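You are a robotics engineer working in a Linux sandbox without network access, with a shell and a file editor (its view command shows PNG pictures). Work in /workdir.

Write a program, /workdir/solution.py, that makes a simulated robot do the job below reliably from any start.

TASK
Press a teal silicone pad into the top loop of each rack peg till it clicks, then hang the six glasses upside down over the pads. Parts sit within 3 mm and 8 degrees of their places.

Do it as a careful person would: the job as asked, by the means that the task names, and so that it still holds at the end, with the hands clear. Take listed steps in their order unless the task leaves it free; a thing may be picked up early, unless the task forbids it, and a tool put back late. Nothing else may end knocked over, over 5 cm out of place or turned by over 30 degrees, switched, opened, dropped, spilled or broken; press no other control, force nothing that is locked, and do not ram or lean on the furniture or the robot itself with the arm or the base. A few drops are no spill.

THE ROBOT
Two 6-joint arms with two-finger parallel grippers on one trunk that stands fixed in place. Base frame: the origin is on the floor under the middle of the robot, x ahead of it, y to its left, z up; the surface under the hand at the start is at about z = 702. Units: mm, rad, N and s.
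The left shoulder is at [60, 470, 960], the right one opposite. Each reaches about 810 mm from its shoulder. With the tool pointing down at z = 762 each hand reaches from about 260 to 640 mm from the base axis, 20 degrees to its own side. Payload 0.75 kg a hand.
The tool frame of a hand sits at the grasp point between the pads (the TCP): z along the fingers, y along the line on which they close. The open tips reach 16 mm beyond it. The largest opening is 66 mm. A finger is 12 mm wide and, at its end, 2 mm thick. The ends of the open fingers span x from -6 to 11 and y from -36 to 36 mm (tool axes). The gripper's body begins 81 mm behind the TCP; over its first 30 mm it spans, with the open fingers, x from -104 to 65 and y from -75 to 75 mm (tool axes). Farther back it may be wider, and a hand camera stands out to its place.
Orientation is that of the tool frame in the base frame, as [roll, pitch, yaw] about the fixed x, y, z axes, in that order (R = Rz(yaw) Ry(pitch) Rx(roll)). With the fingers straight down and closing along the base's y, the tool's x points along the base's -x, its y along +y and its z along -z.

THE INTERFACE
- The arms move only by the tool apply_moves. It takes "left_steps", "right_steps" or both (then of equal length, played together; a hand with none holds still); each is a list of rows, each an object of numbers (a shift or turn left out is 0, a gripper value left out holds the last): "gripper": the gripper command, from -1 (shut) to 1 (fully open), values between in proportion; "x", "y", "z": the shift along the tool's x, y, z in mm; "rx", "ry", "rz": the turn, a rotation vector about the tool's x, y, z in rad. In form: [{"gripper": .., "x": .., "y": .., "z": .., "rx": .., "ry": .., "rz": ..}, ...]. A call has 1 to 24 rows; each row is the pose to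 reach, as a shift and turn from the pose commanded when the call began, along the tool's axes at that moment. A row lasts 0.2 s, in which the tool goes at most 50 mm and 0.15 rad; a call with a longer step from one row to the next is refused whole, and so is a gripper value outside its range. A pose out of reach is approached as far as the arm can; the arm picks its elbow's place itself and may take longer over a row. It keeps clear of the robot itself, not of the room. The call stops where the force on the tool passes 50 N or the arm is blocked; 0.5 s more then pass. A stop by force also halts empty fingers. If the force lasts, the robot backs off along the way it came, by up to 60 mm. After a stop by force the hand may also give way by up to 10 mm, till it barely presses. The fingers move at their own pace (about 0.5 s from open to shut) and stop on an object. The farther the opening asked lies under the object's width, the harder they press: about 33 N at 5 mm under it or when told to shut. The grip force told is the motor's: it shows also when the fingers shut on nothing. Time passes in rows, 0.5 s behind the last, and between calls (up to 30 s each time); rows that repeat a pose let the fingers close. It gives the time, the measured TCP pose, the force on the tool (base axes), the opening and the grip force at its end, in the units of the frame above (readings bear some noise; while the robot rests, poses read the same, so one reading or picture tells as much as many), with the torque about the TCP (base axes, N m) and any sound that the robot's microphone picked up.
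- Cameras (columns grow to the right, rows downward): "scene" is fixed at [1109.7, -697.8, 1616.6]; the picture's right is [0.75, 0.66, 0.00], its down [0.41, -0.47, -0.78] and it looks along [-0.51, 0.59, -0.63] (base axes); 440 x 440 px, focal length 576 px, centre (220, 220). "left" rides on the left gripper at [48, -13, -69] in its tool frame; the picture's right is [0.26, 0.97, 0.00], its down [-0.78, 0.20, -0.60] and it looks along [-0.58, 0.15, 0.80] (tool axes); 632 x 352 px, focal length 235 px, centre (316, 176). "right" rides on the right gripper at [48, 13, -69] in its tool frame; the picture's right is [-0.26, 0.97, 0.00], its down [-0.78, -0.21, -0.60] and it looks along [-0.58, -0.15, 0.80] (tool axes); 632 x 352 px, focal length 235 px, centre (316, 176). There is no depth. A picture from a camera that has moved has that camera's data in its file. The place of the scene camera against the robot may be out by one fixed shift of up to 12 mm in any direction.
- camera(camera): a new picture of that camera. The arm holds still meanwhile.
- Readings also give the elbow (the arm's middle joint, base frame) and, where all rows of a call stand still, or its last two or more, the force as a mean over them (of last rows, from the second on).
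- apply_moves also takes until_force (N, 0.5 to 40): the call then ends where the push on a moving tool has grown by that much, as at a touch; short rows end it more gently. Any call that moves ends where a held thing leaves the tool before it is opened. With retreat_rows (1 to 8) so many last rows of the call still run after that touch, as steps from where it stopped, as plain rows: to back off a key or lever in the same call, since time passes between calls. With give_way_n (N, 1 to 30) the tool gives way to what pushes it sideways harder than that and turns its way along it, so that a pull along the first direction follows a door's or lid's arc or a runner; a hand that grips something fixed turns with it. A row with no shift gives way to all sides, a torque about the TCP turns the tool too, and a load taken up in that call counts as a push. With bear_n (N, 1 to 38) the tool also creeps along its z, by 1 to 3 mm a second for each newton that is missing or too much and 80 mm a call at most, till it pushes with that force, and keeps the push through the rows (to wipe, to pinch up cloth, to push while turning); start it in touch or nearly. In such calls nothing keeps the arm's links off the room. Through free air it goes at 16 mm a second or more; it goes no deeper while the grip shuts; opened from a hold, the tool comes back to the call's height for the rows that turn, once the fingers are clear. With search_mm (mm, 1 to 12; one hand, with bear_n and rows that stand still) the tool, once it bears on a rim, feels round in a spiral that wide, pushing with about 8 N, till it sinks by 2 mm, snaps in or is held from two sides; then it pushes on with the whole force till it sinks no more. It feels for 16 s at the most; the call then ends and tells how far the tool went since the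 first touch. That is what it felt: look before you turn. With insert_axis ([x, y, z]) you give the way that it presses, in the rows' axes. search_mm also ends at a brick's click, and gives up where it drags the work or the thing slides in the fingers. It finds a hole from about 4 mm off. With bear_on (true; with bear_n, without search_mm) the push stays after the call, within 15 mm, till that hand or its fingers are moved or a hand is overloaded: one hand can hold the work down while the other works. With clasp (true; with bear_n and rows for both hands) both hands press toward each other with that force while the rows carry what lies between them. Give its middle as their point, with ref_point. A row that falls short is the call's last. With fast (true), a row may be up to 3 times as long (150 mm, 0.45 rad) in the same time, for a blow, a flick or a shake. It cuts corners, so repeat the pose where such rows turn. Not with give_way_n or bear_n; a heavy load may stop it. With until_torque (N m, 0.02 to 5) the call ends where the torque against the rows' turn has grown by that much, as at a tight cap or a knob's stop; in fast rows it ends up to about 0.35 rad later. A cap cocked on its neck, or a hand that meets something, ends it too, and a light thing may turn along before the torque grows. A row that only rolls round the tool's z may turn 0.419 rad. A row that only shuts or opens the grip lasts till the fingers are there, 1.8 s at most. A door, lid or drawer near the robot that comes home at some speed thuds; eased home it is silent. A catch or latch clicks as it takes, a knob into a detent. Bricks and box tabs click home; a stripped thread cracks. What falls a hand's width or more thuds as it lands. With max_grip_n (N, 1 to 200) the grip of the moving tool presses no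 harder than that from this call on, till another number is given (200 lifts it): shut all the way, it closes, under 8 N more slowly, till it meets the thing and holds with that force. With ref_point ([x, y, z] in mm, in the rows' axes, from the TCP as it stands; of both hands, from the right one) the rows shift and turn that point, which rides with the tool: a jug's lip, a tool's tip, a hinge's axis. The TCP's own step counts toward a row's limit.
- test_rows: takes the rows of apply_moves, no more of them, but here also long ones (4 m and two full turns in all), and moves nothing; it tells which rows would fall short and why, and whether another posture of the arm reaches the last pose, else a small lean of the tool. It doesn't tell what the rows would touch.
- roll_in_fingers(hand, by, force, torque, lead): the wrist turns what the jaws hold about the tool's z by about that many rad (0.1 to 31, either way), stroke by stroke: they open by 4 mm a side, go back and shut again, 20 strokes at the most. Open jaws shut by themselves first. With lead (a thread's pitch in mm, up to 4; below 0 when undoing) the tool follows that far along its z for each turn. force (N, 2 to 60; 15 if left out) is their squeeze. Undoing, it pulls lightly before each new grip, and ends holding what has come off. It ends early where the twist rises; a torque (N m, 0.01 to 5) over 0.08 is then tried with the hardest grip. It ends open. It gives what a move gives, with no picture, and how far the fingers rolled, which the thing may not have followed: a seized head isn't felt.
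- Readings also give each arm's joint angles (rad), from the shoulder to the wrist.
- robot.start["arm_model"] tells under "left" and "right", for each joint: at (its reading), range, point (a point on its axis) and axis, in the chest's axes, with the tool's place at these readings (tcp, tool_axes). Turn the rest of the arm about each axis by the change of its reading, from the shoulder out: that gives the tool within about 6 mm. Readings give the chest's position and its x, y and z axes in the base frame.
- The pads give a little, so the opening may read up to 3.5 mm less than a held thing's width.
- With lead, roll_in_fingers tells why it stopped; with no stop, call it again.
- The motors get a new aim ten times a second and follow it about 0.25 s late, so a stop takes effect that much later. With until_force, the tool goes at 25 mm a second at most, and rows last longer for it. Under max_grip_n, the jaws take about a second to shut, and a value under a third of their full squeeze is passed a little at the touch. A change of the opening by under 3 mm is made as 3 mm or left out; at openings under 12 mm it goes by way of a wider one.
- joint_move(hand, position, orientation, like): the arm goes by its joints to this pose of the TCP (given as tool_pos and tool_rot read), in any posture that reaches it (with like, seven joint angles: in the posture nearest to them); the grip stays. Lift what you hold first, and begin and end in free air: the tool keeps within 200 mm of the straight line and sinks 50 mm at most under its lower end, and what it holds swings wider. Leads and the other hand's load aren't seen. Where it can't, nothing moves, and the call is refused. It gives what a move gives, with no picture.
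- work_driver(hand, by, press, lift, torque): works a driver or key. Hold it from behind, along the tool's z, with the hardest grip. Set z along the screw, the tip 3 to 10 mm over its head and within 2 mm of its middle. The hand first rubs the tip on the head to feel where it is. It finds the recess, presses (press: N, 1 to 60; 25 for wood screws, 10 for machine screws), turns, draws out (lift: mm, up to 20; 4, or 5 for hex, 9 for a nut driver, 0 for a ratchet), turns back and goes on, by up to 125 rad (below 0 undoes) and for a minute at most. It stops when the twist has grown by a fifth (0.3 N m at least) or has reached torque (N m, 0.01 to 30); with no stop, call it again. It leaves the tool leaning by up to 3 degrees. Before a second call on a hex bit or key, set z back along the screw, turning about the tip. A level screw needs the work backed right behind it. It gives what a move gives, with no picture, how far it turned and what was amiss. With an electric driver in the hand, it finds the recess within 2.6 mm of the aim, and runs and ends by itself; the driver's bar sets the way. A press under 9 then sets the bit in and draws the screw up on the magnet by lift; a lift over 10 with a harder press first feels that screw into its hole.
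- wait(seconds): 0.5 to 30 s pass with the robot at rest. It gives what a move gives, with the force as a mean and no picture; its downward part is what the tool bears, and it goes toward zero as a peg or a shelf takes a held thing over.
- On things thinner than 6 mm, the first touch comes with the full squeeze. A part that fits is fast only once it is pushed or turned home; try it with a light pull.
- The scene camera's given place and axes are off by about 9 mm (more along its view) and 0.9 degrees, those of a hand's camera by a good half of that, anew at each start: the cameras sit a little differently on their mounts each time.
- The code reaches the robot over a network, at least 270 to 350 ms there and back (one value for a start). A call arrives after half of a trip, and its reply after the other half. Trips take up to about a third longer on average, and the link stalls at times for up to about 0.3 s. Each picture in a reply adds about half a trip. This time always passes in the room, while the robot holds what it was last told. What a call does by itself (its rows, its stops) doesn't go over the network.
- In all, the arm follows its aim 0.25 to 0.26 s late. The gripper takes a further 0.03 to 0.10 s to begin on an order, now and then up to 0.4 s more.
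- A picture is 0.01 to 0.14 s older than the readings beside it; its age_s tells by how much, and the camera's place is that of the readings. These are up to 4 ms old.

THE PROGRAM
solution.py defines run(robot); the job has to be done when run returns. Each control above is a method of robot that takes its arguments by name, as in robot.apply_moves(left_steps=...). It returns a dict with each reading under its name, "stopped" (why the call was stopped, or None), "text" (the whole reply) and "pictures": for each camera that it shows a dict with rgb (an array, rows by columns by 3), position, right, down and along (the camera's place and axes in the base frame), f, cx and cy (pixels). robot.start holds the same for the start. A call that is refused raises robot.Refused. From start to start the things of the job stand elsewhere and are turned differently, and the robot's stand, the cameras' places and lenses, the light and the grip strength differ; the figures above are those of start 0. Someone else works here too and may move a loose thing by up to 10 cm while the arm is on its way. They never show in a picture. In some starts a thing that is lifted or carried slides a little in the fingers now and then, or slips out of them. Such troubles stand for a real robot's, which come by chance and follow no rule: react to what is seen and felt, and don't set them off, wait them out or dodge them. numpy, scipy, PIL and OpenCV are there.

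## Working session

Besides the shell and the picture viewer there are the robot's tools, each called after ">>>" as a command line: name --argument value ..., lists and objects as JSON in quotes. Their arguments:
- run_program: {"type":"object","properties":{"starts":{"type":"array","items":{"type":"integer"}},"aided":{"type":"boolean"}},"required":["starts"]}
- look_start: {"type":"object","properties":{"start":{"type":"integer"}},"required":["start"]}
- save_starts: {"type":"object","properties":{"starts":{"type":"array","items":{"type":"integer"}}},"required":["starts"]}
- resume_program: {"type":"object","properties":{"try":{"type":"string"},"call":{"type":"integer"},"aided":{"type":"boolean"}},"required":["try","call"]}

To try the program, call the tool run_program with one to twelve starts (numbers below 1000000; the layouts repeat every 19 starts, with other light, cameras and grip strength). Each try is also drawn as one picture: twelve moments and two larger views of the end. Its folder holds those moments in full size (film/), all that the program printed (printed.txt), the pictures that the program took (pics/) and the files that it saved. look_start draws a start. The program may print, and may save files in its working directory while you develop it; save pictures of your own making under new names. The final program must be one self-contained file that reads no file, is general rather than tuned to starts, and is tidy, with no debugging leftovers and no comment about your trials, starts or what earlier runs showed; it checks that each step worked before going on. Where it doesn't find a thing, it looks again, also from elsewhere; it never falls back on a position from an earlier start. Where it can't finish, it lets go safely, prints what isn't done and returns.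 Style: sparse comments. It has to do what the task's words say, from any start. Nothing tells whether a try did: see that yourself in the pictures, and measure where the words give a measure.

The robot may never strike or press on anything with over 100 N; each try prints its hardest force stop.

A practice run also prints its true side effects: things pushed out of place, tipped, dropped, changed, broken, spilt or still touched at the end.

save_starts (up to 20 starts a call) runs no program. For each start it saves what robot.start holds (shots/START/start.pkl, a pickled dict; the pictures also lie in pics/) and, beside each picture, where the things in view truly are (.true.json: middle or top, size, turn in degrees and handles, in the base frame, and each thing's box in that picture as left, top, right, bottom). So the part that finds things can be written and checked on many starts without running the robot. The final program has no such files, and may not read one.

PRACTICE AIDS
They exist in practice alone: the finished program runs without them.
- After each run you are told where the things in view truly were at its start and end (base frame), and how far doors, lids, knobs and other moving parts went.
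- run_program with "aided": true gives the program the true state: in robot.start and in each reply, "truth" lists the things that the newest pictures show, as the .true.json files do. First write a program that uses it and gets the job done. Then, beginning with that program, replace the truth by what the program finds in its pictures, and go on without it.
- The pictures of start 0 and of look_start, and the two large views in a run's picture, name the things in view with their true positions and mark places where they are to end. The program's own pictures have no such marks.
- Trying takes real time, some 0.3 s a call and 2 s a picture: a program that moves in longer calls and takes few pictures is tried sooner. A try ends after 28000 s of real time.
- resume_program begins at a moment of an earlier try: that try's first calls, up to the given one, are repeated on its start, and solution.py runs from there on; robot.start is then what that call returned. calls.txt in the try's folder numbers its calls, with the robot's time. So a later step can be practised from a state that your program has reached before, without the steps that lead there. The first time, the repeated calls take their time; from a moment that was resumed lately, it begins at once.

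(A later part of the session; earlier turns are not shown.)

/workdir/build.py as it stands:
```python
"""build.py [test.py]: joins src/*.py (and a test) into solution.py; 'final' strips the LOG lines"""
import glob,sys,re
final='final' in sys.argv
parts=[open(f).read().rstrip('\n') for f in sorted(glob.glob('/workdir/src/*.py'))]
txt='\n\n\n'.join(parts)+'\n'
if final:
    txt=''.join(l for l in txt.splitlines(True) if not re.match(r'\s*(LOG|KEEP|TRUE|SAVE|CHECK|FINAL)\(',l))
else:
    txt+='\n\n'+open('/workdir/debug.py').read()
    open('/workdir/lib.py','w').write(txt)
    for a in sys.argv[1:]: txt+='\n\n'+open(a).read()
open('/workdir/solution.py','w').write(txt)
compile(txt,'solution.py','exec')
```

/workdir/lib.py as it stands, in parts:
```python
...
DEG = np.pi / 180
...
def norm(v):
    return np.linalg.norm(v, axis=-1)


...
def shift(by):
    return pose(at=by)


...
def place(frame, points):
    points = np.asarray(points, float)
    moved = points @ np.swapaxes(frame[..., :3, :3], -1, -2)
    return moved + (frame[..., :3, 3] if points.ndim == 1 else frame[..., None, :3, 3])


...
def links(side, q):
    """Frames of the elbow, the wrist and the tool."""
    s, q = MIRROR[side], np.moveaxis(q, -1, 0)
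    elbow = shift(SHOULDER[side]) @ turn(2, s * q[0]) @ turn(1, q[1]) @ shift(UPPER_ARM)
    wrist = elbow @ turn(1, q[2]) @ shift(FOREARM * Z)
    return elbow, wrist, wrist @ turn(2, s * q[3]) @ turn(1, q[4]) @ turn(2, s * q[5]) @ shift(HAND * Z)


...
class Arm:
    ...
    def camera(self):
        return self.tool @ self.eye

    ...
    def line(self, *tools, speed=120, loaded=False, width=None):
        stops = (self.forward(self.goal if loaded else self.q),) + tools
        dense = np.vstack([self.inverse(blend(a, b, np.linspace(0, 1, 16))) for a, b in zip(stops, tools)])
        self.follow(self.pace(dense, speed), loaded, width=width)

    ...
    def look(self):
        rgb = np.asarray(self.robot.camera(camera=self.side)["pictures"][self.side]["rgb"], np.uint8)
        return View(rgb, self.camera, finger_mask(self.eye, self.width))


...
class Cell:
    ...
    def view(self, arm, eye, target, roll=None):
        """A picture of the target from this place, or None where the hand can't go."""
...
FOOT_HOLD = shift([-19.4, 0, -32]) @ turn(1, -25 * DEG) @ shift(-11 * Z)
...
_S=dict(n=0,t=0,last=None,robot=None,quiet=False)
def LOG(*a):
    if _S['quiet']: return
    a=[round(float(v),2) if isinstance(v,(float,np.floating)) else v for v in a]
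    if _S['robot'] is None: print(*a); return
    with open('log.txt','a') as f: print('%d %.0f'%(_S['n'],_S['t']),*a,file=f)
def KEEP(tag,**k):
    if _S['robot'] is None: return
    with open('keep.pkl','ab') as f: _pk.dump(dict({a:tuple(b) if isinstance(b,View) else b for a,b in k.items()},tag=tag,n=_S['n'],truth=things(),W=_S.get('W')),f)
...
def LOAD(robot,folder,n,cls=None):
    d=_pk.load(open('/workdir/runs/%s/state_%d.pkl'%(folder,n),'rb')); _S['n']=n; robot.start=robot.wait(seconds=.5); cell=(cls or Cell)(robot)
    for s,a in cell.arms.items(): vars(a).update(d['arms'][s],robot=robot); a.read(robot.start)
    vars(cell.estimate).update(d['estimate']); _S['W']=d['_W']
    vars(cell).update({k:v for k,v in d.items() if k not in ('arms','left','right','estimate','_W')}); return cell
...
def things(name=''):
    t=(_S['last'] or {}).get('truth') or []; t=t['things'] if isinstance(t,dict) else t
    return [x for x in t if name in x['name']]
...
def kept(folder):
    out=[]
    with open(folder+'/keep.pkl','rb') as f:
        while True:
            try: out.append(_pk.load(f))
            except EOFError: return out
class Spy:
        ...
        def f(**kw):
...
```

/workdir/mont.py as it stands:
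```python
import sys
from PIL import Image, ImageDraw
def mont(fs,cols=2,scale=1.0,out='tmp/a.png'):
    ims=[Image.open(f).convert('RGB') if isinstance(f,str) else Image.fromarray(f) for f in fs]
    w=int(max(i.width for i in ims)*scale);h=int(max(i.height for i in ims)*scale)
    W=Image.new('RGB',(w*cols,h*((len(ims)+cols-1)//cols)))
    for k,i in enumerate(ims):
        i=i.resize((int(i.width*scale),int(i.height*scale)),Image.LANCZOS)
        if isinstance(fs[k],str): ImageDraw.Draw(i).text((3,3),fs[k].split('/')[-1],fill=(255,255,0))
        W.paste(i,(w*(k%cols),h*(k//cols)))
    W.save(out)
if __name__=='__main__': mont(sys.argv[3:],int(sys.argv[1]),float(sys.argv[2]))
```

View /workdir/tmp/a.png

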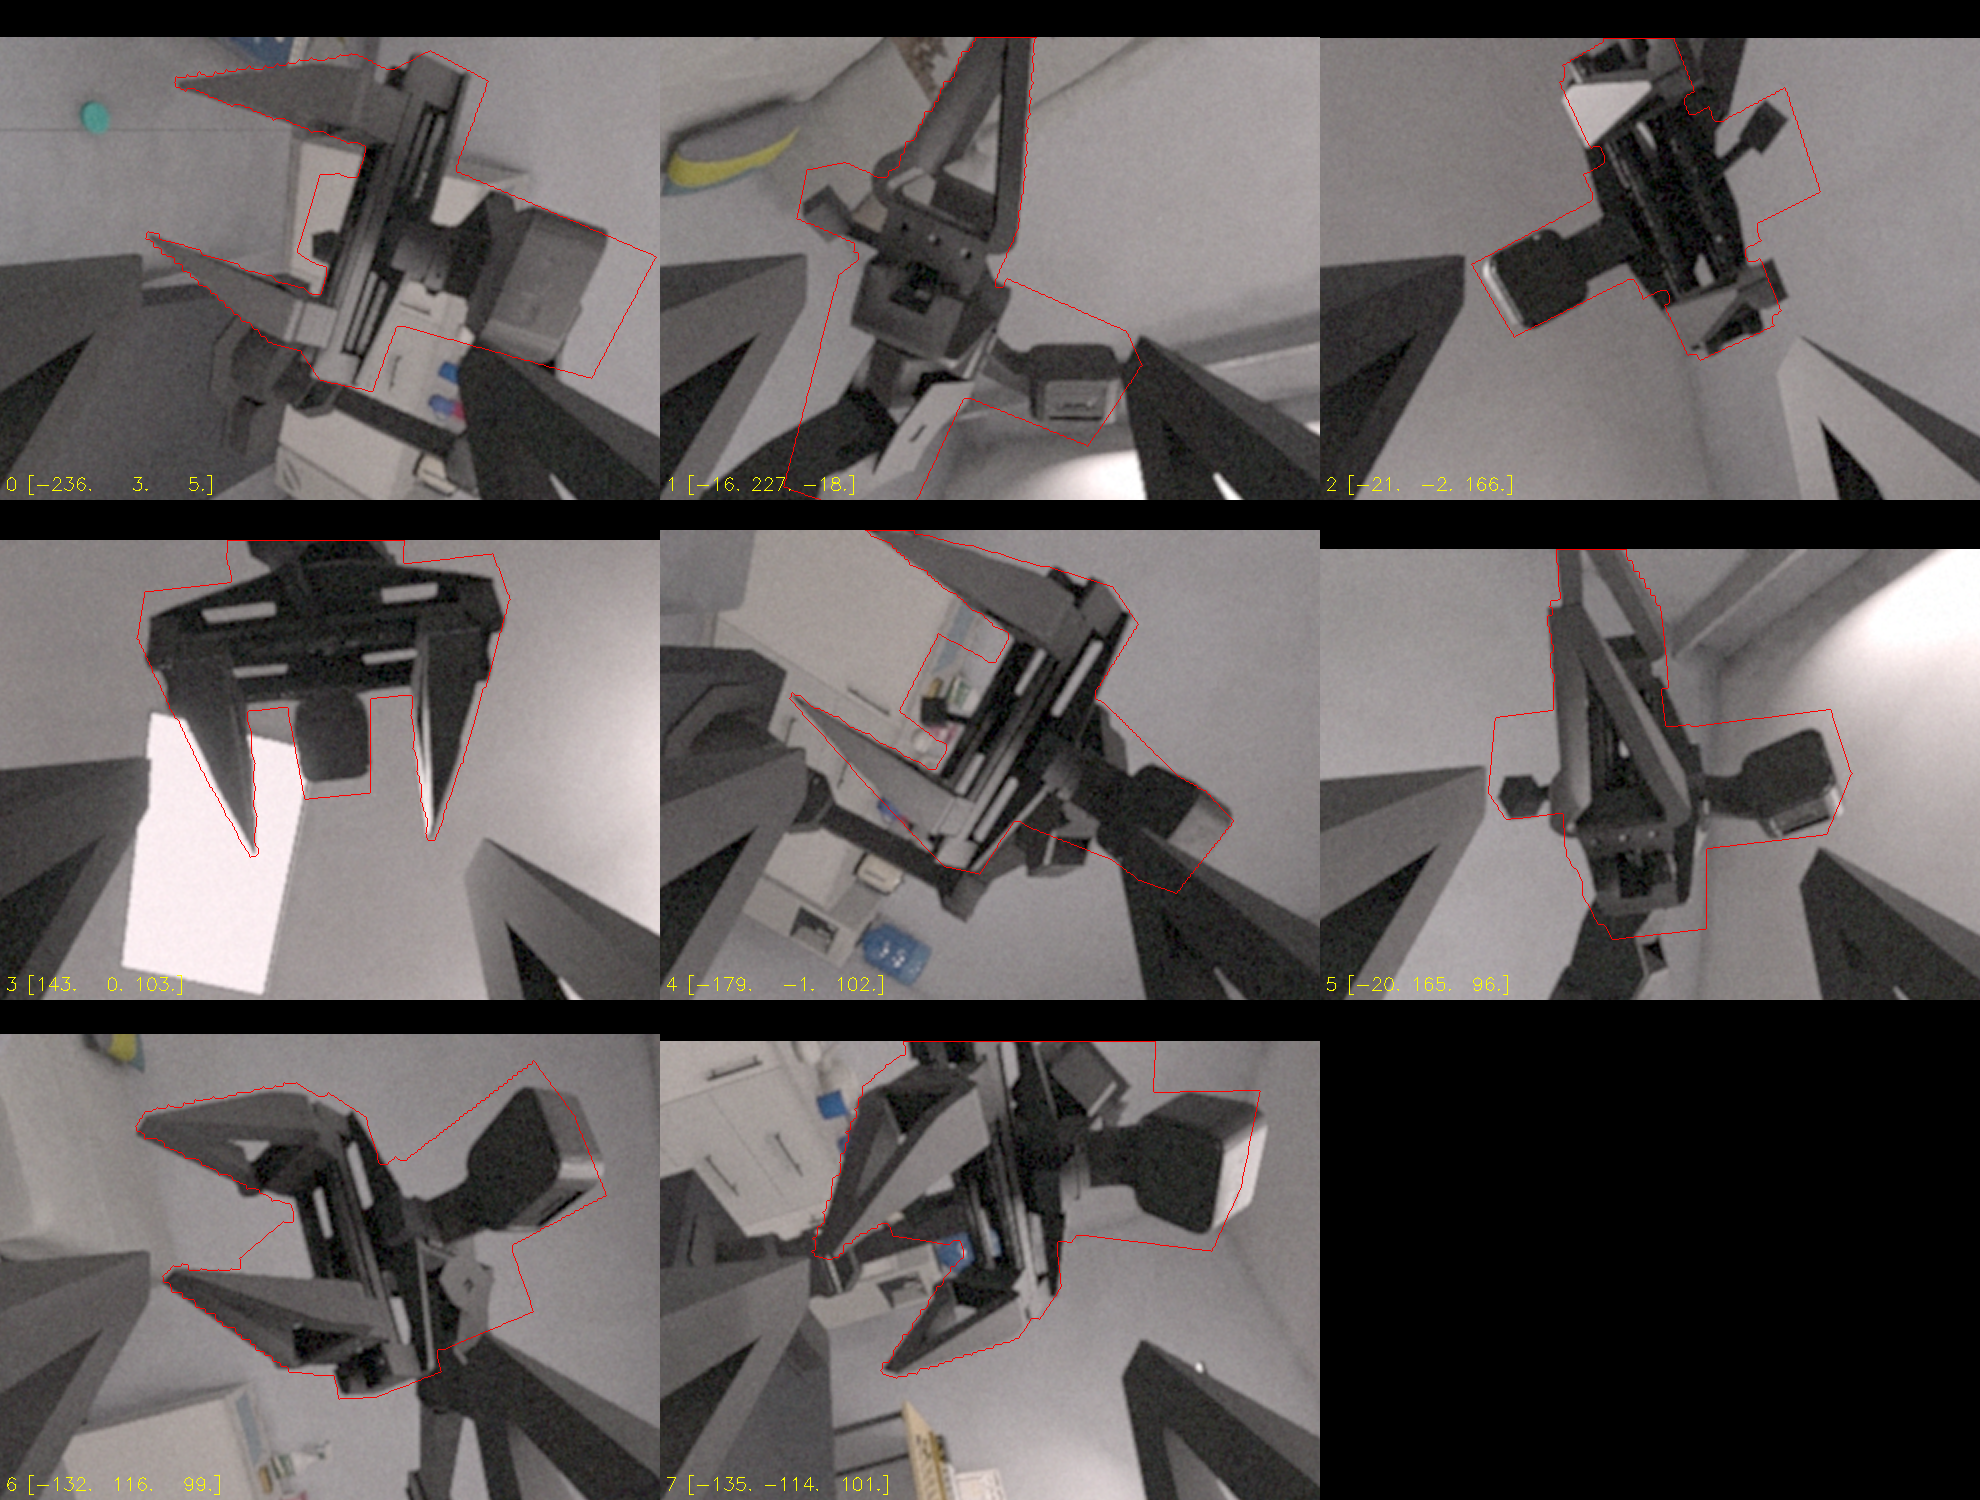

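```bash
cd /workdir && cat > t/e21.py <<'E'
def _run(robot):
    cell=LOAD(robot,'050_start13',593); _S['n']=623; _S['trace']=1
    L,R=cell.left,cell.right; cell.at_work='right'; cell.glasses=[]; R.glass=FOOT_HOLD
    R.goal=R.q
    t0=R.tool; LOG('q',R.q,'tool',t0[:3,3],t0[:3,2],'links',[f[:3,3] for f in links('right',R.q)])
    for d in range(10,121,10):
        try: R.line(shift(-d*Z)@t0,speed=30,loaded=d>10)
        except Failed as e: LOG(e); break
        LOG(d,(R.tool-shift(-d*Z)@t0)[:3,3],R.force,(R.q-R.goal)/DEG,R.q)
        if norm((R.tool-shift(-d*Z)@t0)[:3,3])>6: break
    KEEP('x',view=R.look()); LOG([(t['name'],t['centre'],t.get('tilt')) for t in things()])
    KEEP('x',rgb=robot.camera(camera='scene')['pictures']['scene']['rgb'])
    cell.at_work=None
    for eye in ((280,20,1020),(400,0,1050),(220,-20,1000)):
        try:
            v=cell.view(L,np.array(eye,float),place(R.tool,-70*Z))
            if v: KEEP('x',view=v)
        except Failed as e: LOG(e)
    R.line(t0)
E
python build.py t/e21.py
```

```text
(no output)
```

>>> resume_program --try "050_start13" --call 623 --aided true

```text
start 13: the program ran to its end; ended at 1443 s after 15 calls; force stops 0; side effects: drip tray was pushed out of place; glass is still touched; picture: runs/052_start13/film.png
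truly, at the start (base frame, mm): embossed glass middle [332.0, 488.0, 757.0], turned -32.0 degrees; embossed glass middle [673.0, 448.0, 757.0], turned -94.0 degrees; embossed glass middle [351.0, 362.0, 757.0], turned -69.0 degrees; embossed glass middle [348.0, 231.0, 757.0], turned -150.0 degrees; embossed glass middle [572.0, 375.0, 757.0], turned 95.0 degrees; embossed glass middle [683.0, 254.0, 757.0], turned -83.0 degrees; silicone pad middle [514.0, -230.0, 714.0], turned 104.0 degrees; silicone pad middle [573.0, -60.0, 714.0], turned -149.0 degrees; silicone pad middle [375.0, -251.0, 714.0], turned 134.0 degrees; silicone pad middle [396.0, 32.0, 714.0], turned 84.0 degrees; silicone pad middle [432.0, -67.0, 714.0], turned 12.0 degrees; silicone pad middle [516.0, -118.0, 714.0], turned 171.0 degrees; glass rack middle [536.0, 110.0, 818.0], turned -79.0 degrees; drip tray middle [536.0, 110.0, 713.0], turned -79.0 degrees; folded paper middle [574.0, -187.0, 711.0], its own corners [[564.0, -125.0, 719.0], [577.0, -251.0, 706.0], [584.0, -250.0, 706.0], [570.0, -124.0, 719.0]], 100% lying open; tea box flap middle [572.0, -287.0, 784.0], turned to 143.0 degrees (shut 0.0, open 160.0)
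truly, at the end (base frame, mm): embossed glass middle [435.0, -245.0, 838.0], turned -103.0 degrees; embossed glass middle [342.0, -118.0, 838.0], turned 125.0 degrees; embossed glass middle [302.0, -202.0, 839.0], turned 77.0 degrees; embossed glass middle [459.0, -156.0, 839.0], turned -79.0 degrees; embossed glass middle [403.0, -333.0, 839.0], turned 131.0 degrees; embossed glass middle [283.0, -296.0, 947.0], turned 94.0 degrees; silicone pad middle [285.0, -291.0, 872.0], turned -29.0 degrees; glass rack middle [376.0, -216.0, 818.0], turned -108.0 degrees; drip tray middle [377.0, -217.0, 713.0], turned -108.0 degrees; tea box flap middle [572.0, -288.0, 779.0], turned to 143.0 degrees (shut 0.0, open 160.0); crisp box middle [537.0, -438.0, 729.0], turned -100.0 degrees; folded paper middle [574.0, -187.0, 711.0], its own corners [[564.0, -125.0, 719.0], [577.0, -251.0, 706.0], [584.0, -250.0, 706.0], [570.0, -124.0, 719.0]], 100% lying open; folded paper middle [628.0, -228.0, 709.0], its own corners [[634.0, -166.0, 706.0], [616.0, -289.0, 714.0], [623.0, -290.0, 713.0], [639.0, -167.0, 706.0]], 100% lying open; folded paper middle [648.0, -263.0, 717.0], its own corners [[584.0, -277.0, 717.0], [712.0, -254.0, 719.0], [711.0, -247.0, 718.0], [583.0, -272.0, 717.0]], 100% lying open; folded paper middle [640.0, -208.0, 714.0], its own corners [[578.0, -208.0, 712.0], [669.0, -228.0, 711.0], [671.0, -192.0, 709.0], [579.0, -203.0, 711.0]], 100% lying open
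truly, parts that move: tea box flap turns from 0 (shut) to 160 (open) degrees: 143 at the start, 143 to 143 on the way, 143 at the end; left table drawer slides from 0 (shut) to 440 (open) mm: 38.2 at the start, 38.2 to 38.2 on the way, 38.2 at the end
```

```bash
cd /workdir; cat runs/052_start13/log.txt | cut -c1-900
```

```text
623 1416 q [ 0.85 -0.19  2.11 -0.43  1.29 -1.23] tool [ 303.89 -315.67  980.52] [ 0.27 -0.31 -0.91] links [array([  62.16, -467.54, 1265.84]), array([ 248.06, -255.99, 1162.47]), array([ 302.7, -313.8,  979.3])]
624 1418 10 [-0.77 -1.95 -5.44] [0.1 1.4 1.8] [ 0.04  0.72  0.51 -0.32 -0.11  0.22] [ 0.85 -0.16  2.14 -0.44  1.25 -1.21]
625 1420 20 [-0.85 -2.03 -5.14] [1.  1.5 0.9] [ 0.06  0.72  0.46 -0.34 -0.05  0.21] [ 0.85 -0.15  2.16 -0.44  1.22 -1.2 ]
626 1422 30 [-0.94 -2.6  -5.04] [-0.5  1.4  1.1] [-0.02  0.63  0.54 -0.34 -0.11  0.15] [ 0.85 -0.13  2.18 -0.45  1.19 -1.18]
627 1424 40 [-1.01 -2.67 -4.64] [0.4 1.6 0.8] [ 0.03  0.57  0.54 -0.42 -0.09  0.18] [ 0.85 -0.12  2.2  -0.46  1.15 -1.16]
628 1426 50 [-1.3  -3.04 -5.04] [-0.2  0.9  1.9] [ 0.01  0.59  0.62 -0.43 -0.16  0.17] [ 0.85 -0.1   2.22 -0.46  1.12 -1.14]
629 1426 [('embossed glass', [435.0, -245.0, 838.0], 180), ('embossed glass', [342.0, -118.0, 838.0], 180), ('embossed glass', [302.0, -202.0, 839.0], 173), ('embossed glass', [459.0, -156.0, 839.0], 180), ('embossed glass', [403.0, -333.0, 839.0], 180), ('embossed glass', [282.0, -297.0, 896.0], 176), ('silicone pad', [433.0, -244.0, 872.0], 0), ('silicone pad', [285.0, -291.0, 872.0], 0), ('silicone pad', [404.0, -330.0, 874.0], 0), ('silicone pad', [314.0, -205.0, 875.0], 7), ('silicone pad', [462.0, -155.0, 874.0], 0), ('silicone pad', [343.0, -116.0, 872.0], 0), ('glass rack', [376.0, -216.0, 818.0], 0), ('drip tray', [377.0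, -217.0, 713.0], 0), ('tea box flap', [572.0, -288.0, 779.0], None), ('crisp box', [537.0, -438.0, 729.0], 0)]
```

```bash
cd /workdir && sed -i 's/if norm((R.tool-shift(-d\*Z)@t0)\[:3,3\])>6: break/if norm(R.force)>12: break/' t/e21.py && python build.py t/e21.py
```

```text
(no output)
```

>>> resume_program --try "050_start13" --call 623 --aided true

```text
start 13: the program ran to its end; ended at 1458 s after 22 calls; force stops 0; side effects: drip tray was pushed out of place; glass is still touched; picture: runs/053_start13/film.png
truly, at the start (base frame, mm): embossed glass middle [332.0, 488.0, 757.0], turned -32.0 degrees; embossed glass middle [673.0, 448.0, 757.0], turned -94.0 degrees; embossed glass middle [351.0, 362.0, 757.0], turned -69.0 degrees; embossed glass middle [348.0, 231.0, 757.0], turned -150.0 degrees; embossed glass middle [572.0, 375.0, 757.0], turned 95.0 degrees; embossed glass middle [683.0, 254.0, 757.0], turned -83.0 degrees; silicone pad middle [514.0, -230.0, 714.0], turned 104.0 degrees; silicone pad middle [573.0, -60.0, 714.0], turned -149.0 degrees; silicone pad middle [375.0, -251.0, 714.0], turned 134.0 degrees; silicone pad middle [396.0, 32.0, 714.0], turned 84.0 degrees; silicone pad middle [432.0, -67.0, 714.0], turned 12.0 degrees; silicone pad middle [516.0, -118.0, 714.0], turned 171.0 degrees; glass rack middle [536.0, 110.0, 818.0], turned -79.0 degrees; drip tray middle [536.0, 110.0, 713.0], turned -79.0 degrees; folded paper middle [574.0, -187.0, 711.0], its own corners [[564.0, -125.0, 719.0], [577.0, -251.0, 706.0], [584.0, -250.0, 706.0], [570.0, -124.0, 719.0]], 100% lying open; tea box flap middle [572.0, -287.0, 784.0], turned to 143.0 degrees (shut 0.0, open 160.0)
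truly, at the end (base frame, mm): embossed glass middle [436.0, -245.0, 838.0], turned -103.0 degrees; embossed glass middle [343.0, -117.0, 838.0], turned 125.0 degrees; embossed glass middle [304.0, -202.0, 839.0], turned 77.0 degrees; embossed glass middle [461.0, -156.0, 839.0], turned -79.0 degrees; embossed glass middle [404.0, -332.0, 839.0], turned 131.0 degrees; embossed glass middle [277.0, -296.0, 936.0], turned 95.0 degrees; glass rack middle [377.0, -216.0, 818.0], turned -108.0 degrees; drip tray middle [379.0, -214.0, 713.0], turned -108.0 degrees; tea box flap middle [572.0, -288.0, 779.0], turned to 143.0 degrees (shut 0.0, open 160.0); crisp box middle [537.0, -438.0, 729.0], turned -100.0 degrees; folded paper middle [574.0, -187.0, 711.0], its own corners [[564.0, -125.0, 719.0], [577.0, -251.0, 706.0], [584.0, -250.0, 706.0], [570.0, -124.0, 719.0]], 100% lying open; folded paper middle [628.0, -228.0, 709.0], its own corners [[634.0, -166.0, 706.0], [616.0, -289.0, 714.0], [623.0, -290.0, 713.0], [639.0, -167.0, 706.0]], 100% lying open; folded paper middle [640.0, -208.0, 714.0], its own corners [[578.0, -208.0, 712.0], [669.0, -228.0, 711.0], [671.0, -192.0, 709.0], [579.0, -203.0, 711.0]], 100% lying open; folded paper middle [665.0, -239.0, 709.0], its own corners [[667.0, -169.0, 706.0], [645.0, -277.0, 706.0], [679.0, -279.0, 706.0], [673.0, -169.0, 706.0]], 100% lying open
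truly, parts that move: tea box flap turns from 0 (shut) to 160 (open) degrees: 143 at the start, 143 to 143 on the way, 143 at the end
```

```bash
cd /workdir; cat runs/053_start13/log.txt | cut -c1-700; python - <<'E'
import sys; sys.path.insert(0,'/workdir')
from lib import *
from mont import mont
K=kept('/workdir/runs/053_start13')
mont([(255*((k['rgb'] if 'rgb' in k else k['view'][0])/255.)**.7).astype(np.uint8) for k in K],2,1.4)
E
```

```text
623 1416 q [ 0.85 -0.19  2.11 -0.43  1.29 -1.23] tool [ 303.89 -315.87  980.82] [ 0.27 -0.31 -0.91] links [array([  61.99, -467.74, 1265.84]), array([ 248.06, -256.19, 1162.77]), array([ 302.7, -314. ,  979.6])]
624 1418 10 [-0.37 -1.75 -5.74] [-0.9  2.   1.2] [-0.01  0.81  0.47 -0.3  -0.19  0.19] [ 0.85 -0.16  2.14 -0.44  1.25 -1.21]
625 1420 20 [-1.05 -2.63 -5.24] [0.4 1.2 0.7] [-0.01  0.58  0.62 -0.33 -0.15  0.12] [ 0.85 -0.15  2.16 -0.44  1.22 -1.2 ]
626 1422 30 [-0.54 -2.4  -4.84] [0.5 1.2 0.9] [-0.07  0.72  0.4  -0.3  -0.03  0.02] [ 0.85 -0.13  2.18 -0.45  1.19 -1.18]
627 1424 40 [-0.62 -2.77 -5.54] [-0.3  1.9  1.6] [-0.07  0.68  0.61 -0.43 -0.31  0.12] [ 0.85 -0.12  2.2  -0.46  1.15 -1.16]
628 1426 50 [-0.7  -2.64 -5.44] [0.7 1.4 0.5] [-0.05  0.75  0.52 -0.42 -0.24  0.11] [ 0.85 -0.1   2.22 -0.46  1.12 -1.15]
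629 1428 60 [-0.78 -2.61 -4.54] [0.  0.9 1.8] [-0.03  0.68  0.41 -0.38 -0.07  0.14] [ 0.85 -0.08  2.24 -0.47  1.09 -1.13]
630 1430 70 [-0.57 -3.37 -6.04] [1.1 1.2 1.3] [-0.15  0.85  0.58 -0.51 -0.38  0.13] [ 0.85 -0.06  2.26 -0.48  1.05 -1.11]
631 1433 80 [ 0.34 -3.05 -5.25] [0.8 1.5 2.1] [-0.25  0.85  0.39 -0.53 -0.37 -0.04] [ 0.84 -0.03  2.27 -0.49  1.02 -1.09]
632 1435 90 [-0.44 -3.5  -5.55] [0.5 1.5 0.2] [-0.19  0.81  0.53 -0.56 -0.4   0.19] [ 0.85 -0.01  2.29 -0.5   0.98 -1.07]
633 1437 100 [ 0.07 -3.37 -4.85] [0.2 2.2 1.9] [-0.2   0.83  0.37 -0.64 -0.27  0.15] [ 0.85  0.01  2.3  -0.52  0.95 -1.04]
634 1439 110 [ 0.79 -3.34 -1.85] [-3.  -1.  10.5] [-0.19  0.41  0.2  -0.73  0.12  0.18] [ 0.85  0.03  2.31 -0.53  0.93 -1.02]
635 1441 120 [ 6.02 -0.32  7.32] [-5.6 -3.3 28.3] [-0.18 -0.92 -0.31 -1.48  0.35  0.64] [ 0.85  0.03  2.31 -0.56  0.9  -0.99]
636 1441 [('embossed glass', [440.0, -241.0, 838.0], 180), ('embossed glass', [346.0, -115.0, 838.0], 180), ('embossed glass', [307.0, -199.0, 839.0], 173), ('embossed glass', [464.0, -153.0, 839.0], 180), ('embossed glass', [408.0, -329.0, 839.0], 180), ('embossed glass', [288.0, -292.0, 839.0], 178), ('silicone pad', [290.0, -288.0, 872.0], 0), ('glass rack', [381.0, -213.0, 818.0], 0), ('drip tray', [379.0, -214.0, 713.0], 0), ('tea box flap', [572.0, -288.0, 779.0], None), ('crisp box', [537.0, -438.0, 729.0], 0), ('folded paper', [574.0, -187.0, 711.0], None), ('folded paper', [628.0, -228.0, 709.0], None), ('folded paper', [648.0, -263.0, 717.0], None), ('folded paper', [640.0, -208.0,
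```

View /workdir/tmp/a.png

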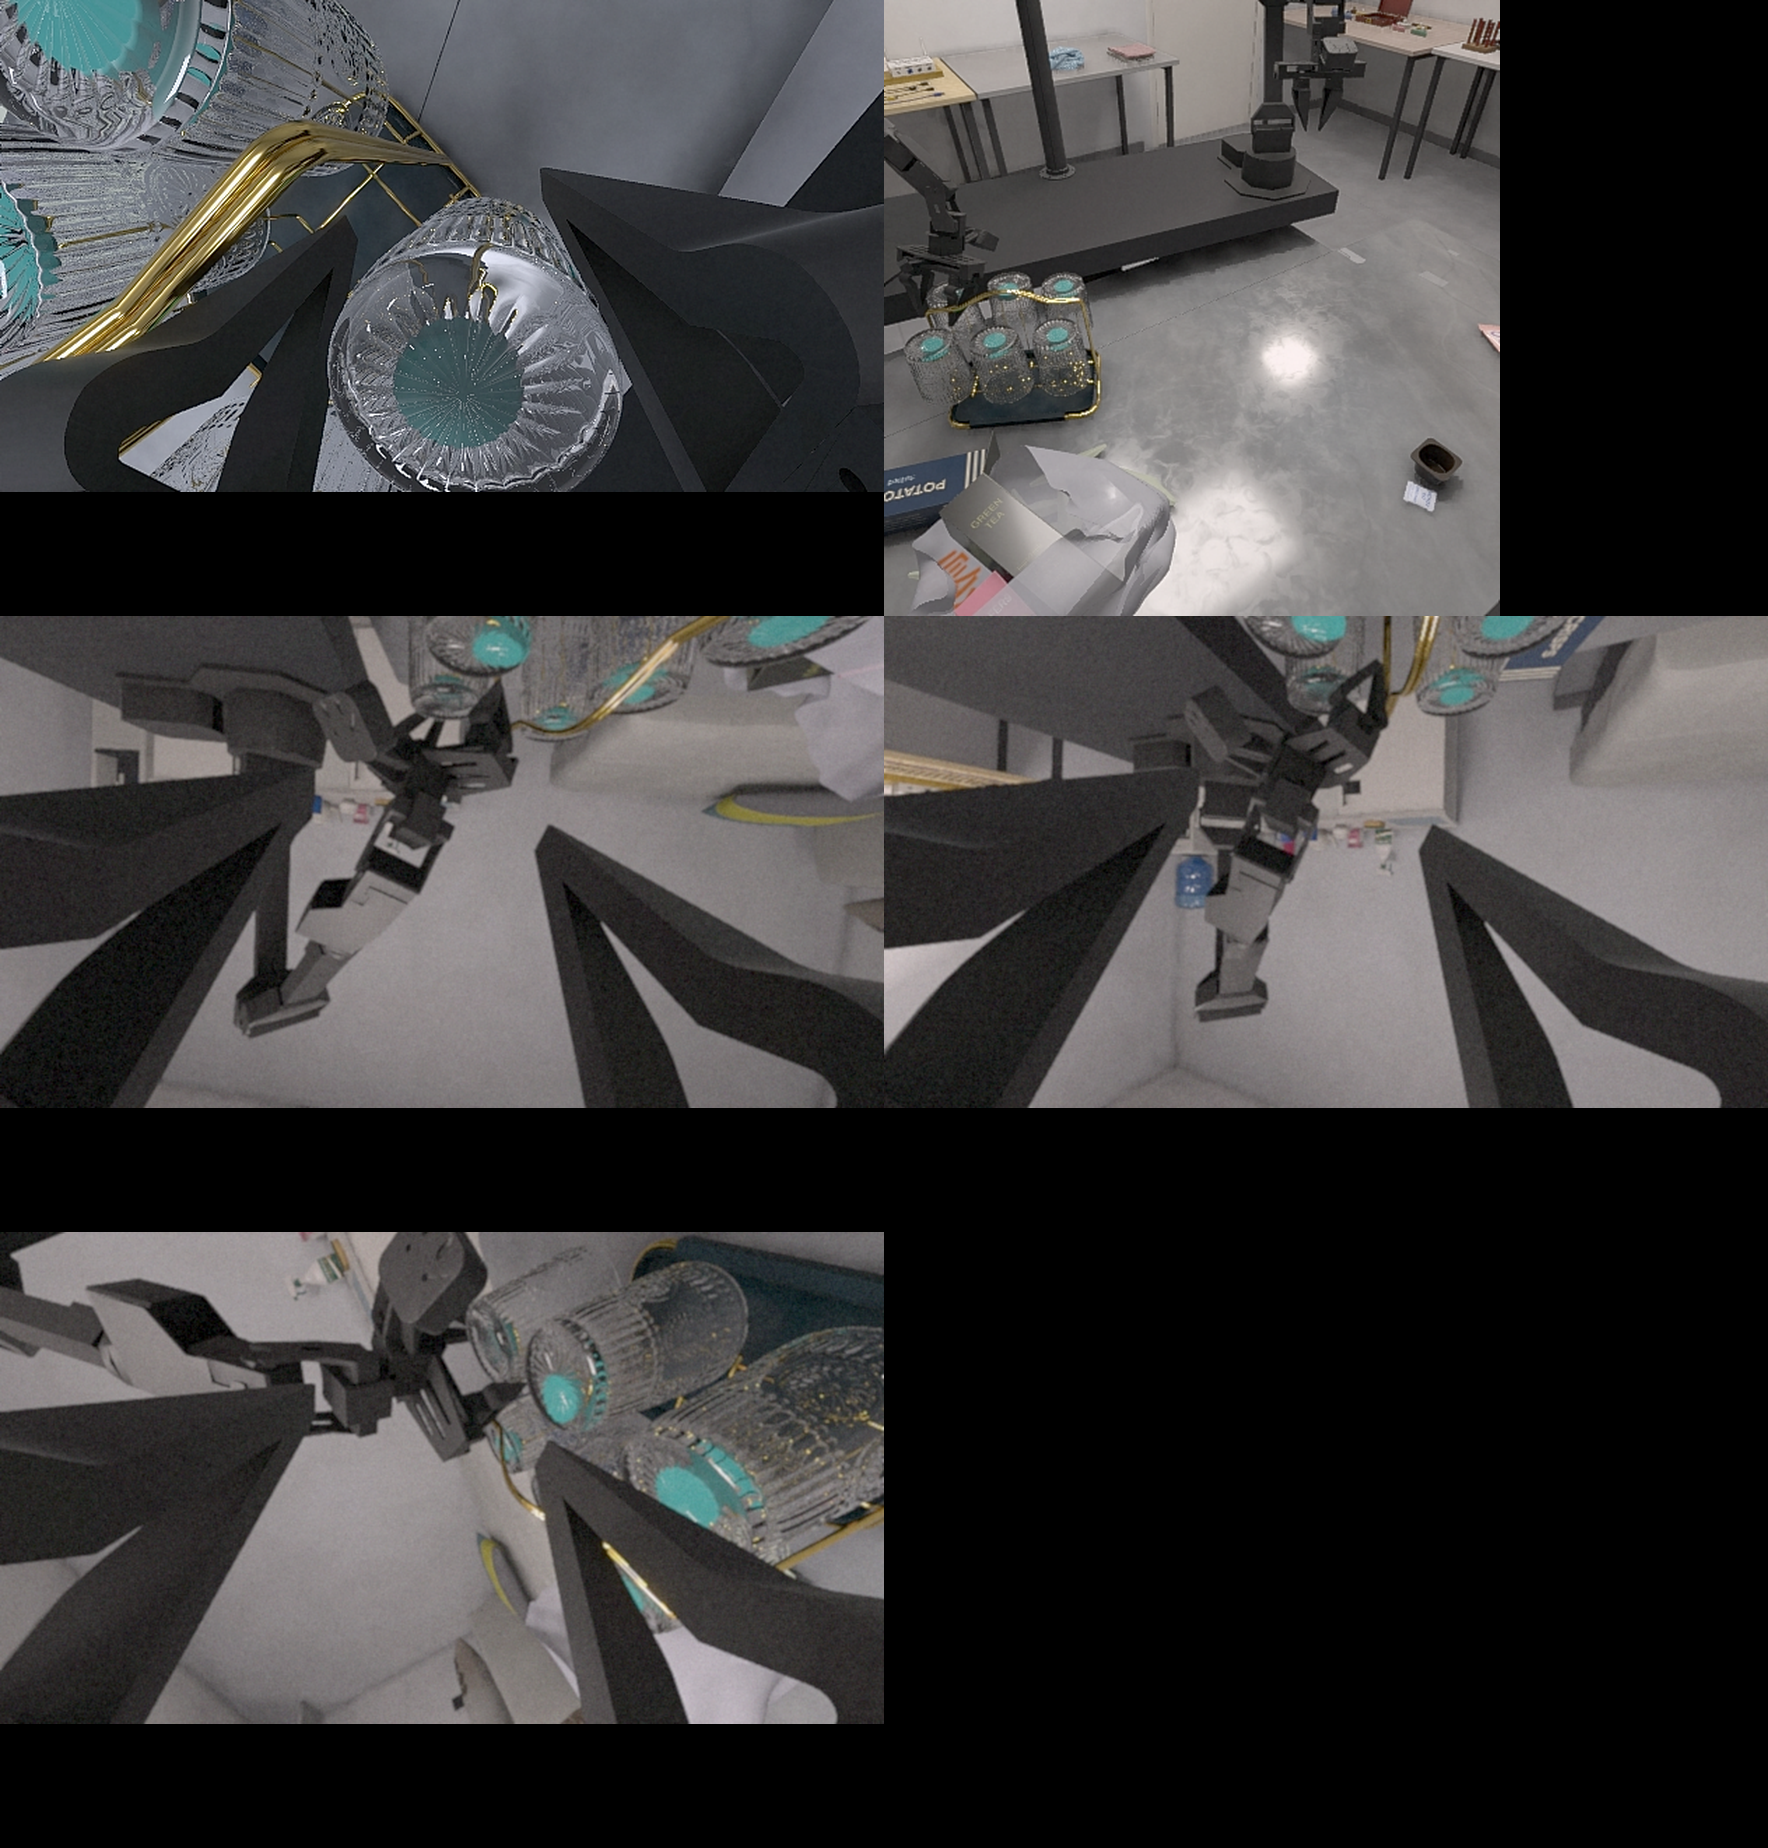

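```bash
cd /workdir && ./L 050_start4 | awk '($1>=150 && $1<=168) || $1>=680' | cut -c1-150;  ./L 050_start9 | awk '($1>=270 && $1<=300)' | cut -c1-170; ./L 050_start13 | awk '$1>=824' | cut -c1-150
```

```text
150 334 find [42, 174, 42, 108]
150 334 true glass rack [594.0, -22.0, 812.0] est-true [-0.21 0.37 0.52] tilt 0 yaw -74.0
150 334 slide: off 385.21 [593.91 -25.6 ] 15.72
150 334 true tray [594.0, -22.0, 705.0] est-true [-0.21 0.37 1.02] tilt 0 yaw -74.0
150 334 hold -30.0 0.0 90.0 26.13 15
157 350 lag [1.77 -1.85 -0.33] lead [-1.77 1.85] 1 5.9 [11.4 6.2 -0.3]
158 355 lag [3.46 -3.96 -1.1 ] lead [-5.23 5.82] 1 5.7 [10.8 5.9 -0.6]
159 359 lag [-1.23 2.9 -1.32] lead [-4. 2.92] 1 5.7 [8. 6.3 0.3]
160 362 lag [-3.01 3.12 -1.94] lead [-0.98 -0.2 ] 1 5.7 [5.5 5.5 0.8]
161 364 lag [-2.62 1.59 -1.45] lead [1.63 -1.79] 1 5.7 [4.7 9.2 0. ]
166 373 find [54, 49, 42, 39]
168 377 find [207, 40, 125, 37]
168 377 true glass rack [390.0, -154.0, 812.0] est-true [0.73 -0.1 0.23] tilt 0 yaw -134.0
168 377 slide: off 12.28 [390.38 -157.34] -43.96
168 377 true tray [391.0, -154.0, 705.0] est-true [-0.27 -0.09 0.73] tilt 0 yaw -133.0
168 377 detour 0.09
680 1440 hung [-1.29 1.8 2.16] [0.46 0. ] 0.57 off [0.99 -0.29]
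680 1440 TRUEOFF 5 [1.91 0.58] err [-0.93 -0.87] tilt 180 rack [(395.0, -153.0, -133.0)]
683 1447 by pads [0. 0. -0.34 -0.16 1.07 0. ] [0.93]
683 1447 true glass rack [395.0, -153.0, 812.0] est-true [-0.56 -0.85 -1.84] tilt 0 yaw -133.0
683 1447 slide: off 378.84 [394.1 -157.11] -43.12
683 1447 true tray [393.0, -153.0, 705.0] est-true [1.44 -0.86 -1.34] tilt 0 yaw -133.0
683 1447 hold -20.0 10.0 90.0 10.14 15
688 1459 lag [-7.52 -6.49 -5.66] lead [7.52 6.49] 1 5.7 [-19.5 -14.9 3.5]
689 1464 lag [7.31 -7.6 -7.28] lead [0.2 14.08] 1 5.5 [-19.4 -13.5 1.8]
690 1469 lag [9.1 -11.56 -11.37] lead [-8.89 25.64] 1 4.4 [-19.3 -14.7 -1.9]
691 1471 lag [15.97 -28.76 -11.44] lead [-20.41 35. ] 0.5 4.4 [-13.7 -16.6 -1.7]
692 1473 lag [5.83 -8.4 -11.73] lead [-26.24 35. ] 1 4.4 [19.8 2. -0.2]
693 1473 detour 0.15
694 1475 ! stopped in row 4 (right hand): the force on the tool passed its limit at 50 N (the readings are from after the stop); the commanded pose is
694 1475 END [0.95 0.44 0.94 1.47 0.29 1.03]
Gave up a step: row 1 steps farther than a row can; nothing moved
Gave up a step: the right arm was stopped in row 4 (right hand): the force on the tool passed its limit at 50 N (the readings are from after the stop)
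271 589 seated [-0.71 0.83 3.27] 0.9
271 589 true silicone [352.0, -187.0, 882.0] est-true [0.41 -0.48 0.2 ] tilt 0 yaw -126.0
271 589 detour 0.3
273 595 pad right [258.01 -457.5 728.44] [0.01 0.5 -1.26] 1.0 lean 15.0
279 606 held [-0. -0. 0.] 0.0 0.0
279 606 FAILED a pad doesn't sit right between the fingers
279 606 detour 0.01
297 639 survey 9 pads [[263.0, -383.0]] glasses [[402.0, -23.0], [639.0, 40.0], [584.0, 238.0], [708.0, 178.0], [435.0, 169.0], [459.0, 294.0]]
297 639 FAILED the right arm finds no clear way
824 1852 by pads [0. 0. 7.94 43.24 76.09 0. ] [0.73]
824 1852 true glass rack [441.0, -158.0, 818.0] est-true [-0.83 0.04 2.85] tilt 0 yaw -99.0
824 1852 slide: off 326.91 [442.11 -160.62] -9.34
824 1852 true tray [440.0, -160.0, 713.0] est-true [0.17 2.04 1.35] tilt 0 yaw -100.0
824 1852 hold -40.0 0.0 90.0 15.07 12
830 1868 lag [2.48 -4.54 -1.3 ] lead [-2.48 4.54] 1 5.0 [-4.3 -9.5 0.2]
831 1872 lag [2.12 -0.96 -1.63] lead [-4.6 5.5] 1 5.0 [-6.8 -12.6 1.7]
832 1878 lag [-2.46 2.33 -1.48] lead [-2.14 3.18] 1 5.0 [-11.7 -15.1 0.6]
833 1880 lag [-2.16 2.43 -1.4 ] lead [0.02 0.74] 1 5.0 [7.4 10.5 0.1]
839 1893 by pads [0. 0. -0.1 -7.27 0.38 0. ] [0.82]
839 1893 true glass rack [528.0, 110.0, 818.0] est-true [-0.42 0.52 2.85] tilt 0 yaw -78.0
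839 1893 slide: off 8.91 [529.55 107.84] 10.8
839 1893 true tray [529.0, 109.0, 713.0] est-true [-1.42 1.52 1.35] tilt 0 yaw -78.0
843 1902 END [0.2 1.02 0.55 0.25 0.57]
Gave up a step: no pad shows under a glass
Not done: 1 glasses aren't hung
```

```bash
cd /workdir && ls runs/050_start9/state_*; ./L 050_start9 | awk '($1>=297 && $1<=335)' | cut -c1-170; cat t/o12.py | head -30; grep -h 'detour' runs/050*/log.txt runs/048*/log.txt | awk '{print $NF}' | sort -n | awk '{a[NR]=$1} END {print NR, a[int(NR*.5)], a[int(NR*.9)], a[int(NR*.97)], a[NR]}'
```

```text
runs/050_start9/state_107.pkl
runs/050_start9/state_120.pkl
runs/050_start9/state_128.pkl
runs/050_start9/state_145.pkl
runs/050_start9/state_156.pkl
runs/050_start9/state_180.pkl
runs/050_start9/state_202.pkl
runs/050_start9/state_226.pkl
runs/050_start9/state_249.pkl
runs/050_start9/state_271.pkl
runs/050_start9/state_297.pkl
runs/050_start9/state_318.pkl
runs/050_start9/state_342.pkl
runs/050_start9/state_383.pkl
runs/050_start9/state_423.pkl
runs/050_start9/state_470.pkl
runs/050_start9/state_510.pkl
runs/050_start9/state_528.pkl
runs/050_start9/state_567.pkl
runs/050_start9/state_582.pkl
runs/050_start9/state_629.pkl
runs/050_start9/state_655.pkl
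runs/050_start9/state_68.pkl
runs/050_start9/state_80.pkl
runs/050_start9/state_94.pkl
297 639 survey 9 pads [[263.0, -383.0]] glasses [[402.0, -23.0], [639.0, 40.0], [584.0, 238.0], [708.0, 178.0], [435.0, 169.0], [459.0, 294.0]]
297 639 FAILED the right arm finds no clear way
318 684 survey 9 pads [[261.0, -384.0]] glasses [[459.0, 292.0], [402.0, -24.0], [708.0, 176.0], [639.0, 40.0], [584.0, 238.0], [435.0, 169.0]]
319 689 detour 0.3
321 693 pad right [263.34 -382.7 728.27] [2.11 1.18 0.03] 1.0 lean 15.0
328 705 held [0.29 0.08 -0.94] 1.0 30.8
328 705 detour 0.8
332 716 held [-0.4 0.27 1.39] 0.97 32.4
import sys,time; sys.path.insert(0,'/workdir'); sys.path.insert(0,'/workdir/t')
from o6 import *
lib._S['quiet']=True
def follow(self,path,loaded=False,rest=2,width=None):
    self.q=self.goal=path[-1]
    if width is not None: self.width=width
Arm.follow=follow
strays=[]
def LOG2(*a):
    if 'detour' in a[0]: strays.append(a[1])
lib.LOG=LOG2
for s in range(19):
    c=fake(s); c.way=plan_slide(c); out=[]; t0=time.time(); strays.clear()
    try:
      while True:
        pads=[i for i,p in enumerate(c.pads) if not pad_can_stay(c.way,p)]; pads.sort(key=lambda i: norm(c.pads[i]-SHOULDER['right']))
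        if not pads: break
        spot=c.pads.pop(pads[0]); arm,grip=pad_grip(c,spot); c.travel(arm,shift(60*Z)@grip,52); arm.line(grip)
        arm.pad=inv(arm.tool)@pose(turn(2,heading_of(arm.tool[:3,1])-np.pi/2),spot); arm.width=31; arm.rise(60); set_aside(c,arm); out.append('%s%d:%d,%d'%(arm.side[0],angle_between(grip[:3,2],-Z)/DEG+.5,*c.pads[-1][:2]))
    except Failed as e: out.append(str(e))
    L=[]
    for i in range(len(c.pads)):
        p=c.pads.pop(i)
        try: arm,grip=pad_grip(c,p); L.append('%s%d'%(arm.side[0],angle_between(grip[:3,2],-Z)/DEG+.5))
        except Failed: L.append('X')
        c.pads.insert(i,p)
    print(s,*out,'|',*L,'stray %.2f'%max(strays+[0]),'%.1fs'%(time.time()-t0))
269 0.08 0.2 0.31 0.8
```

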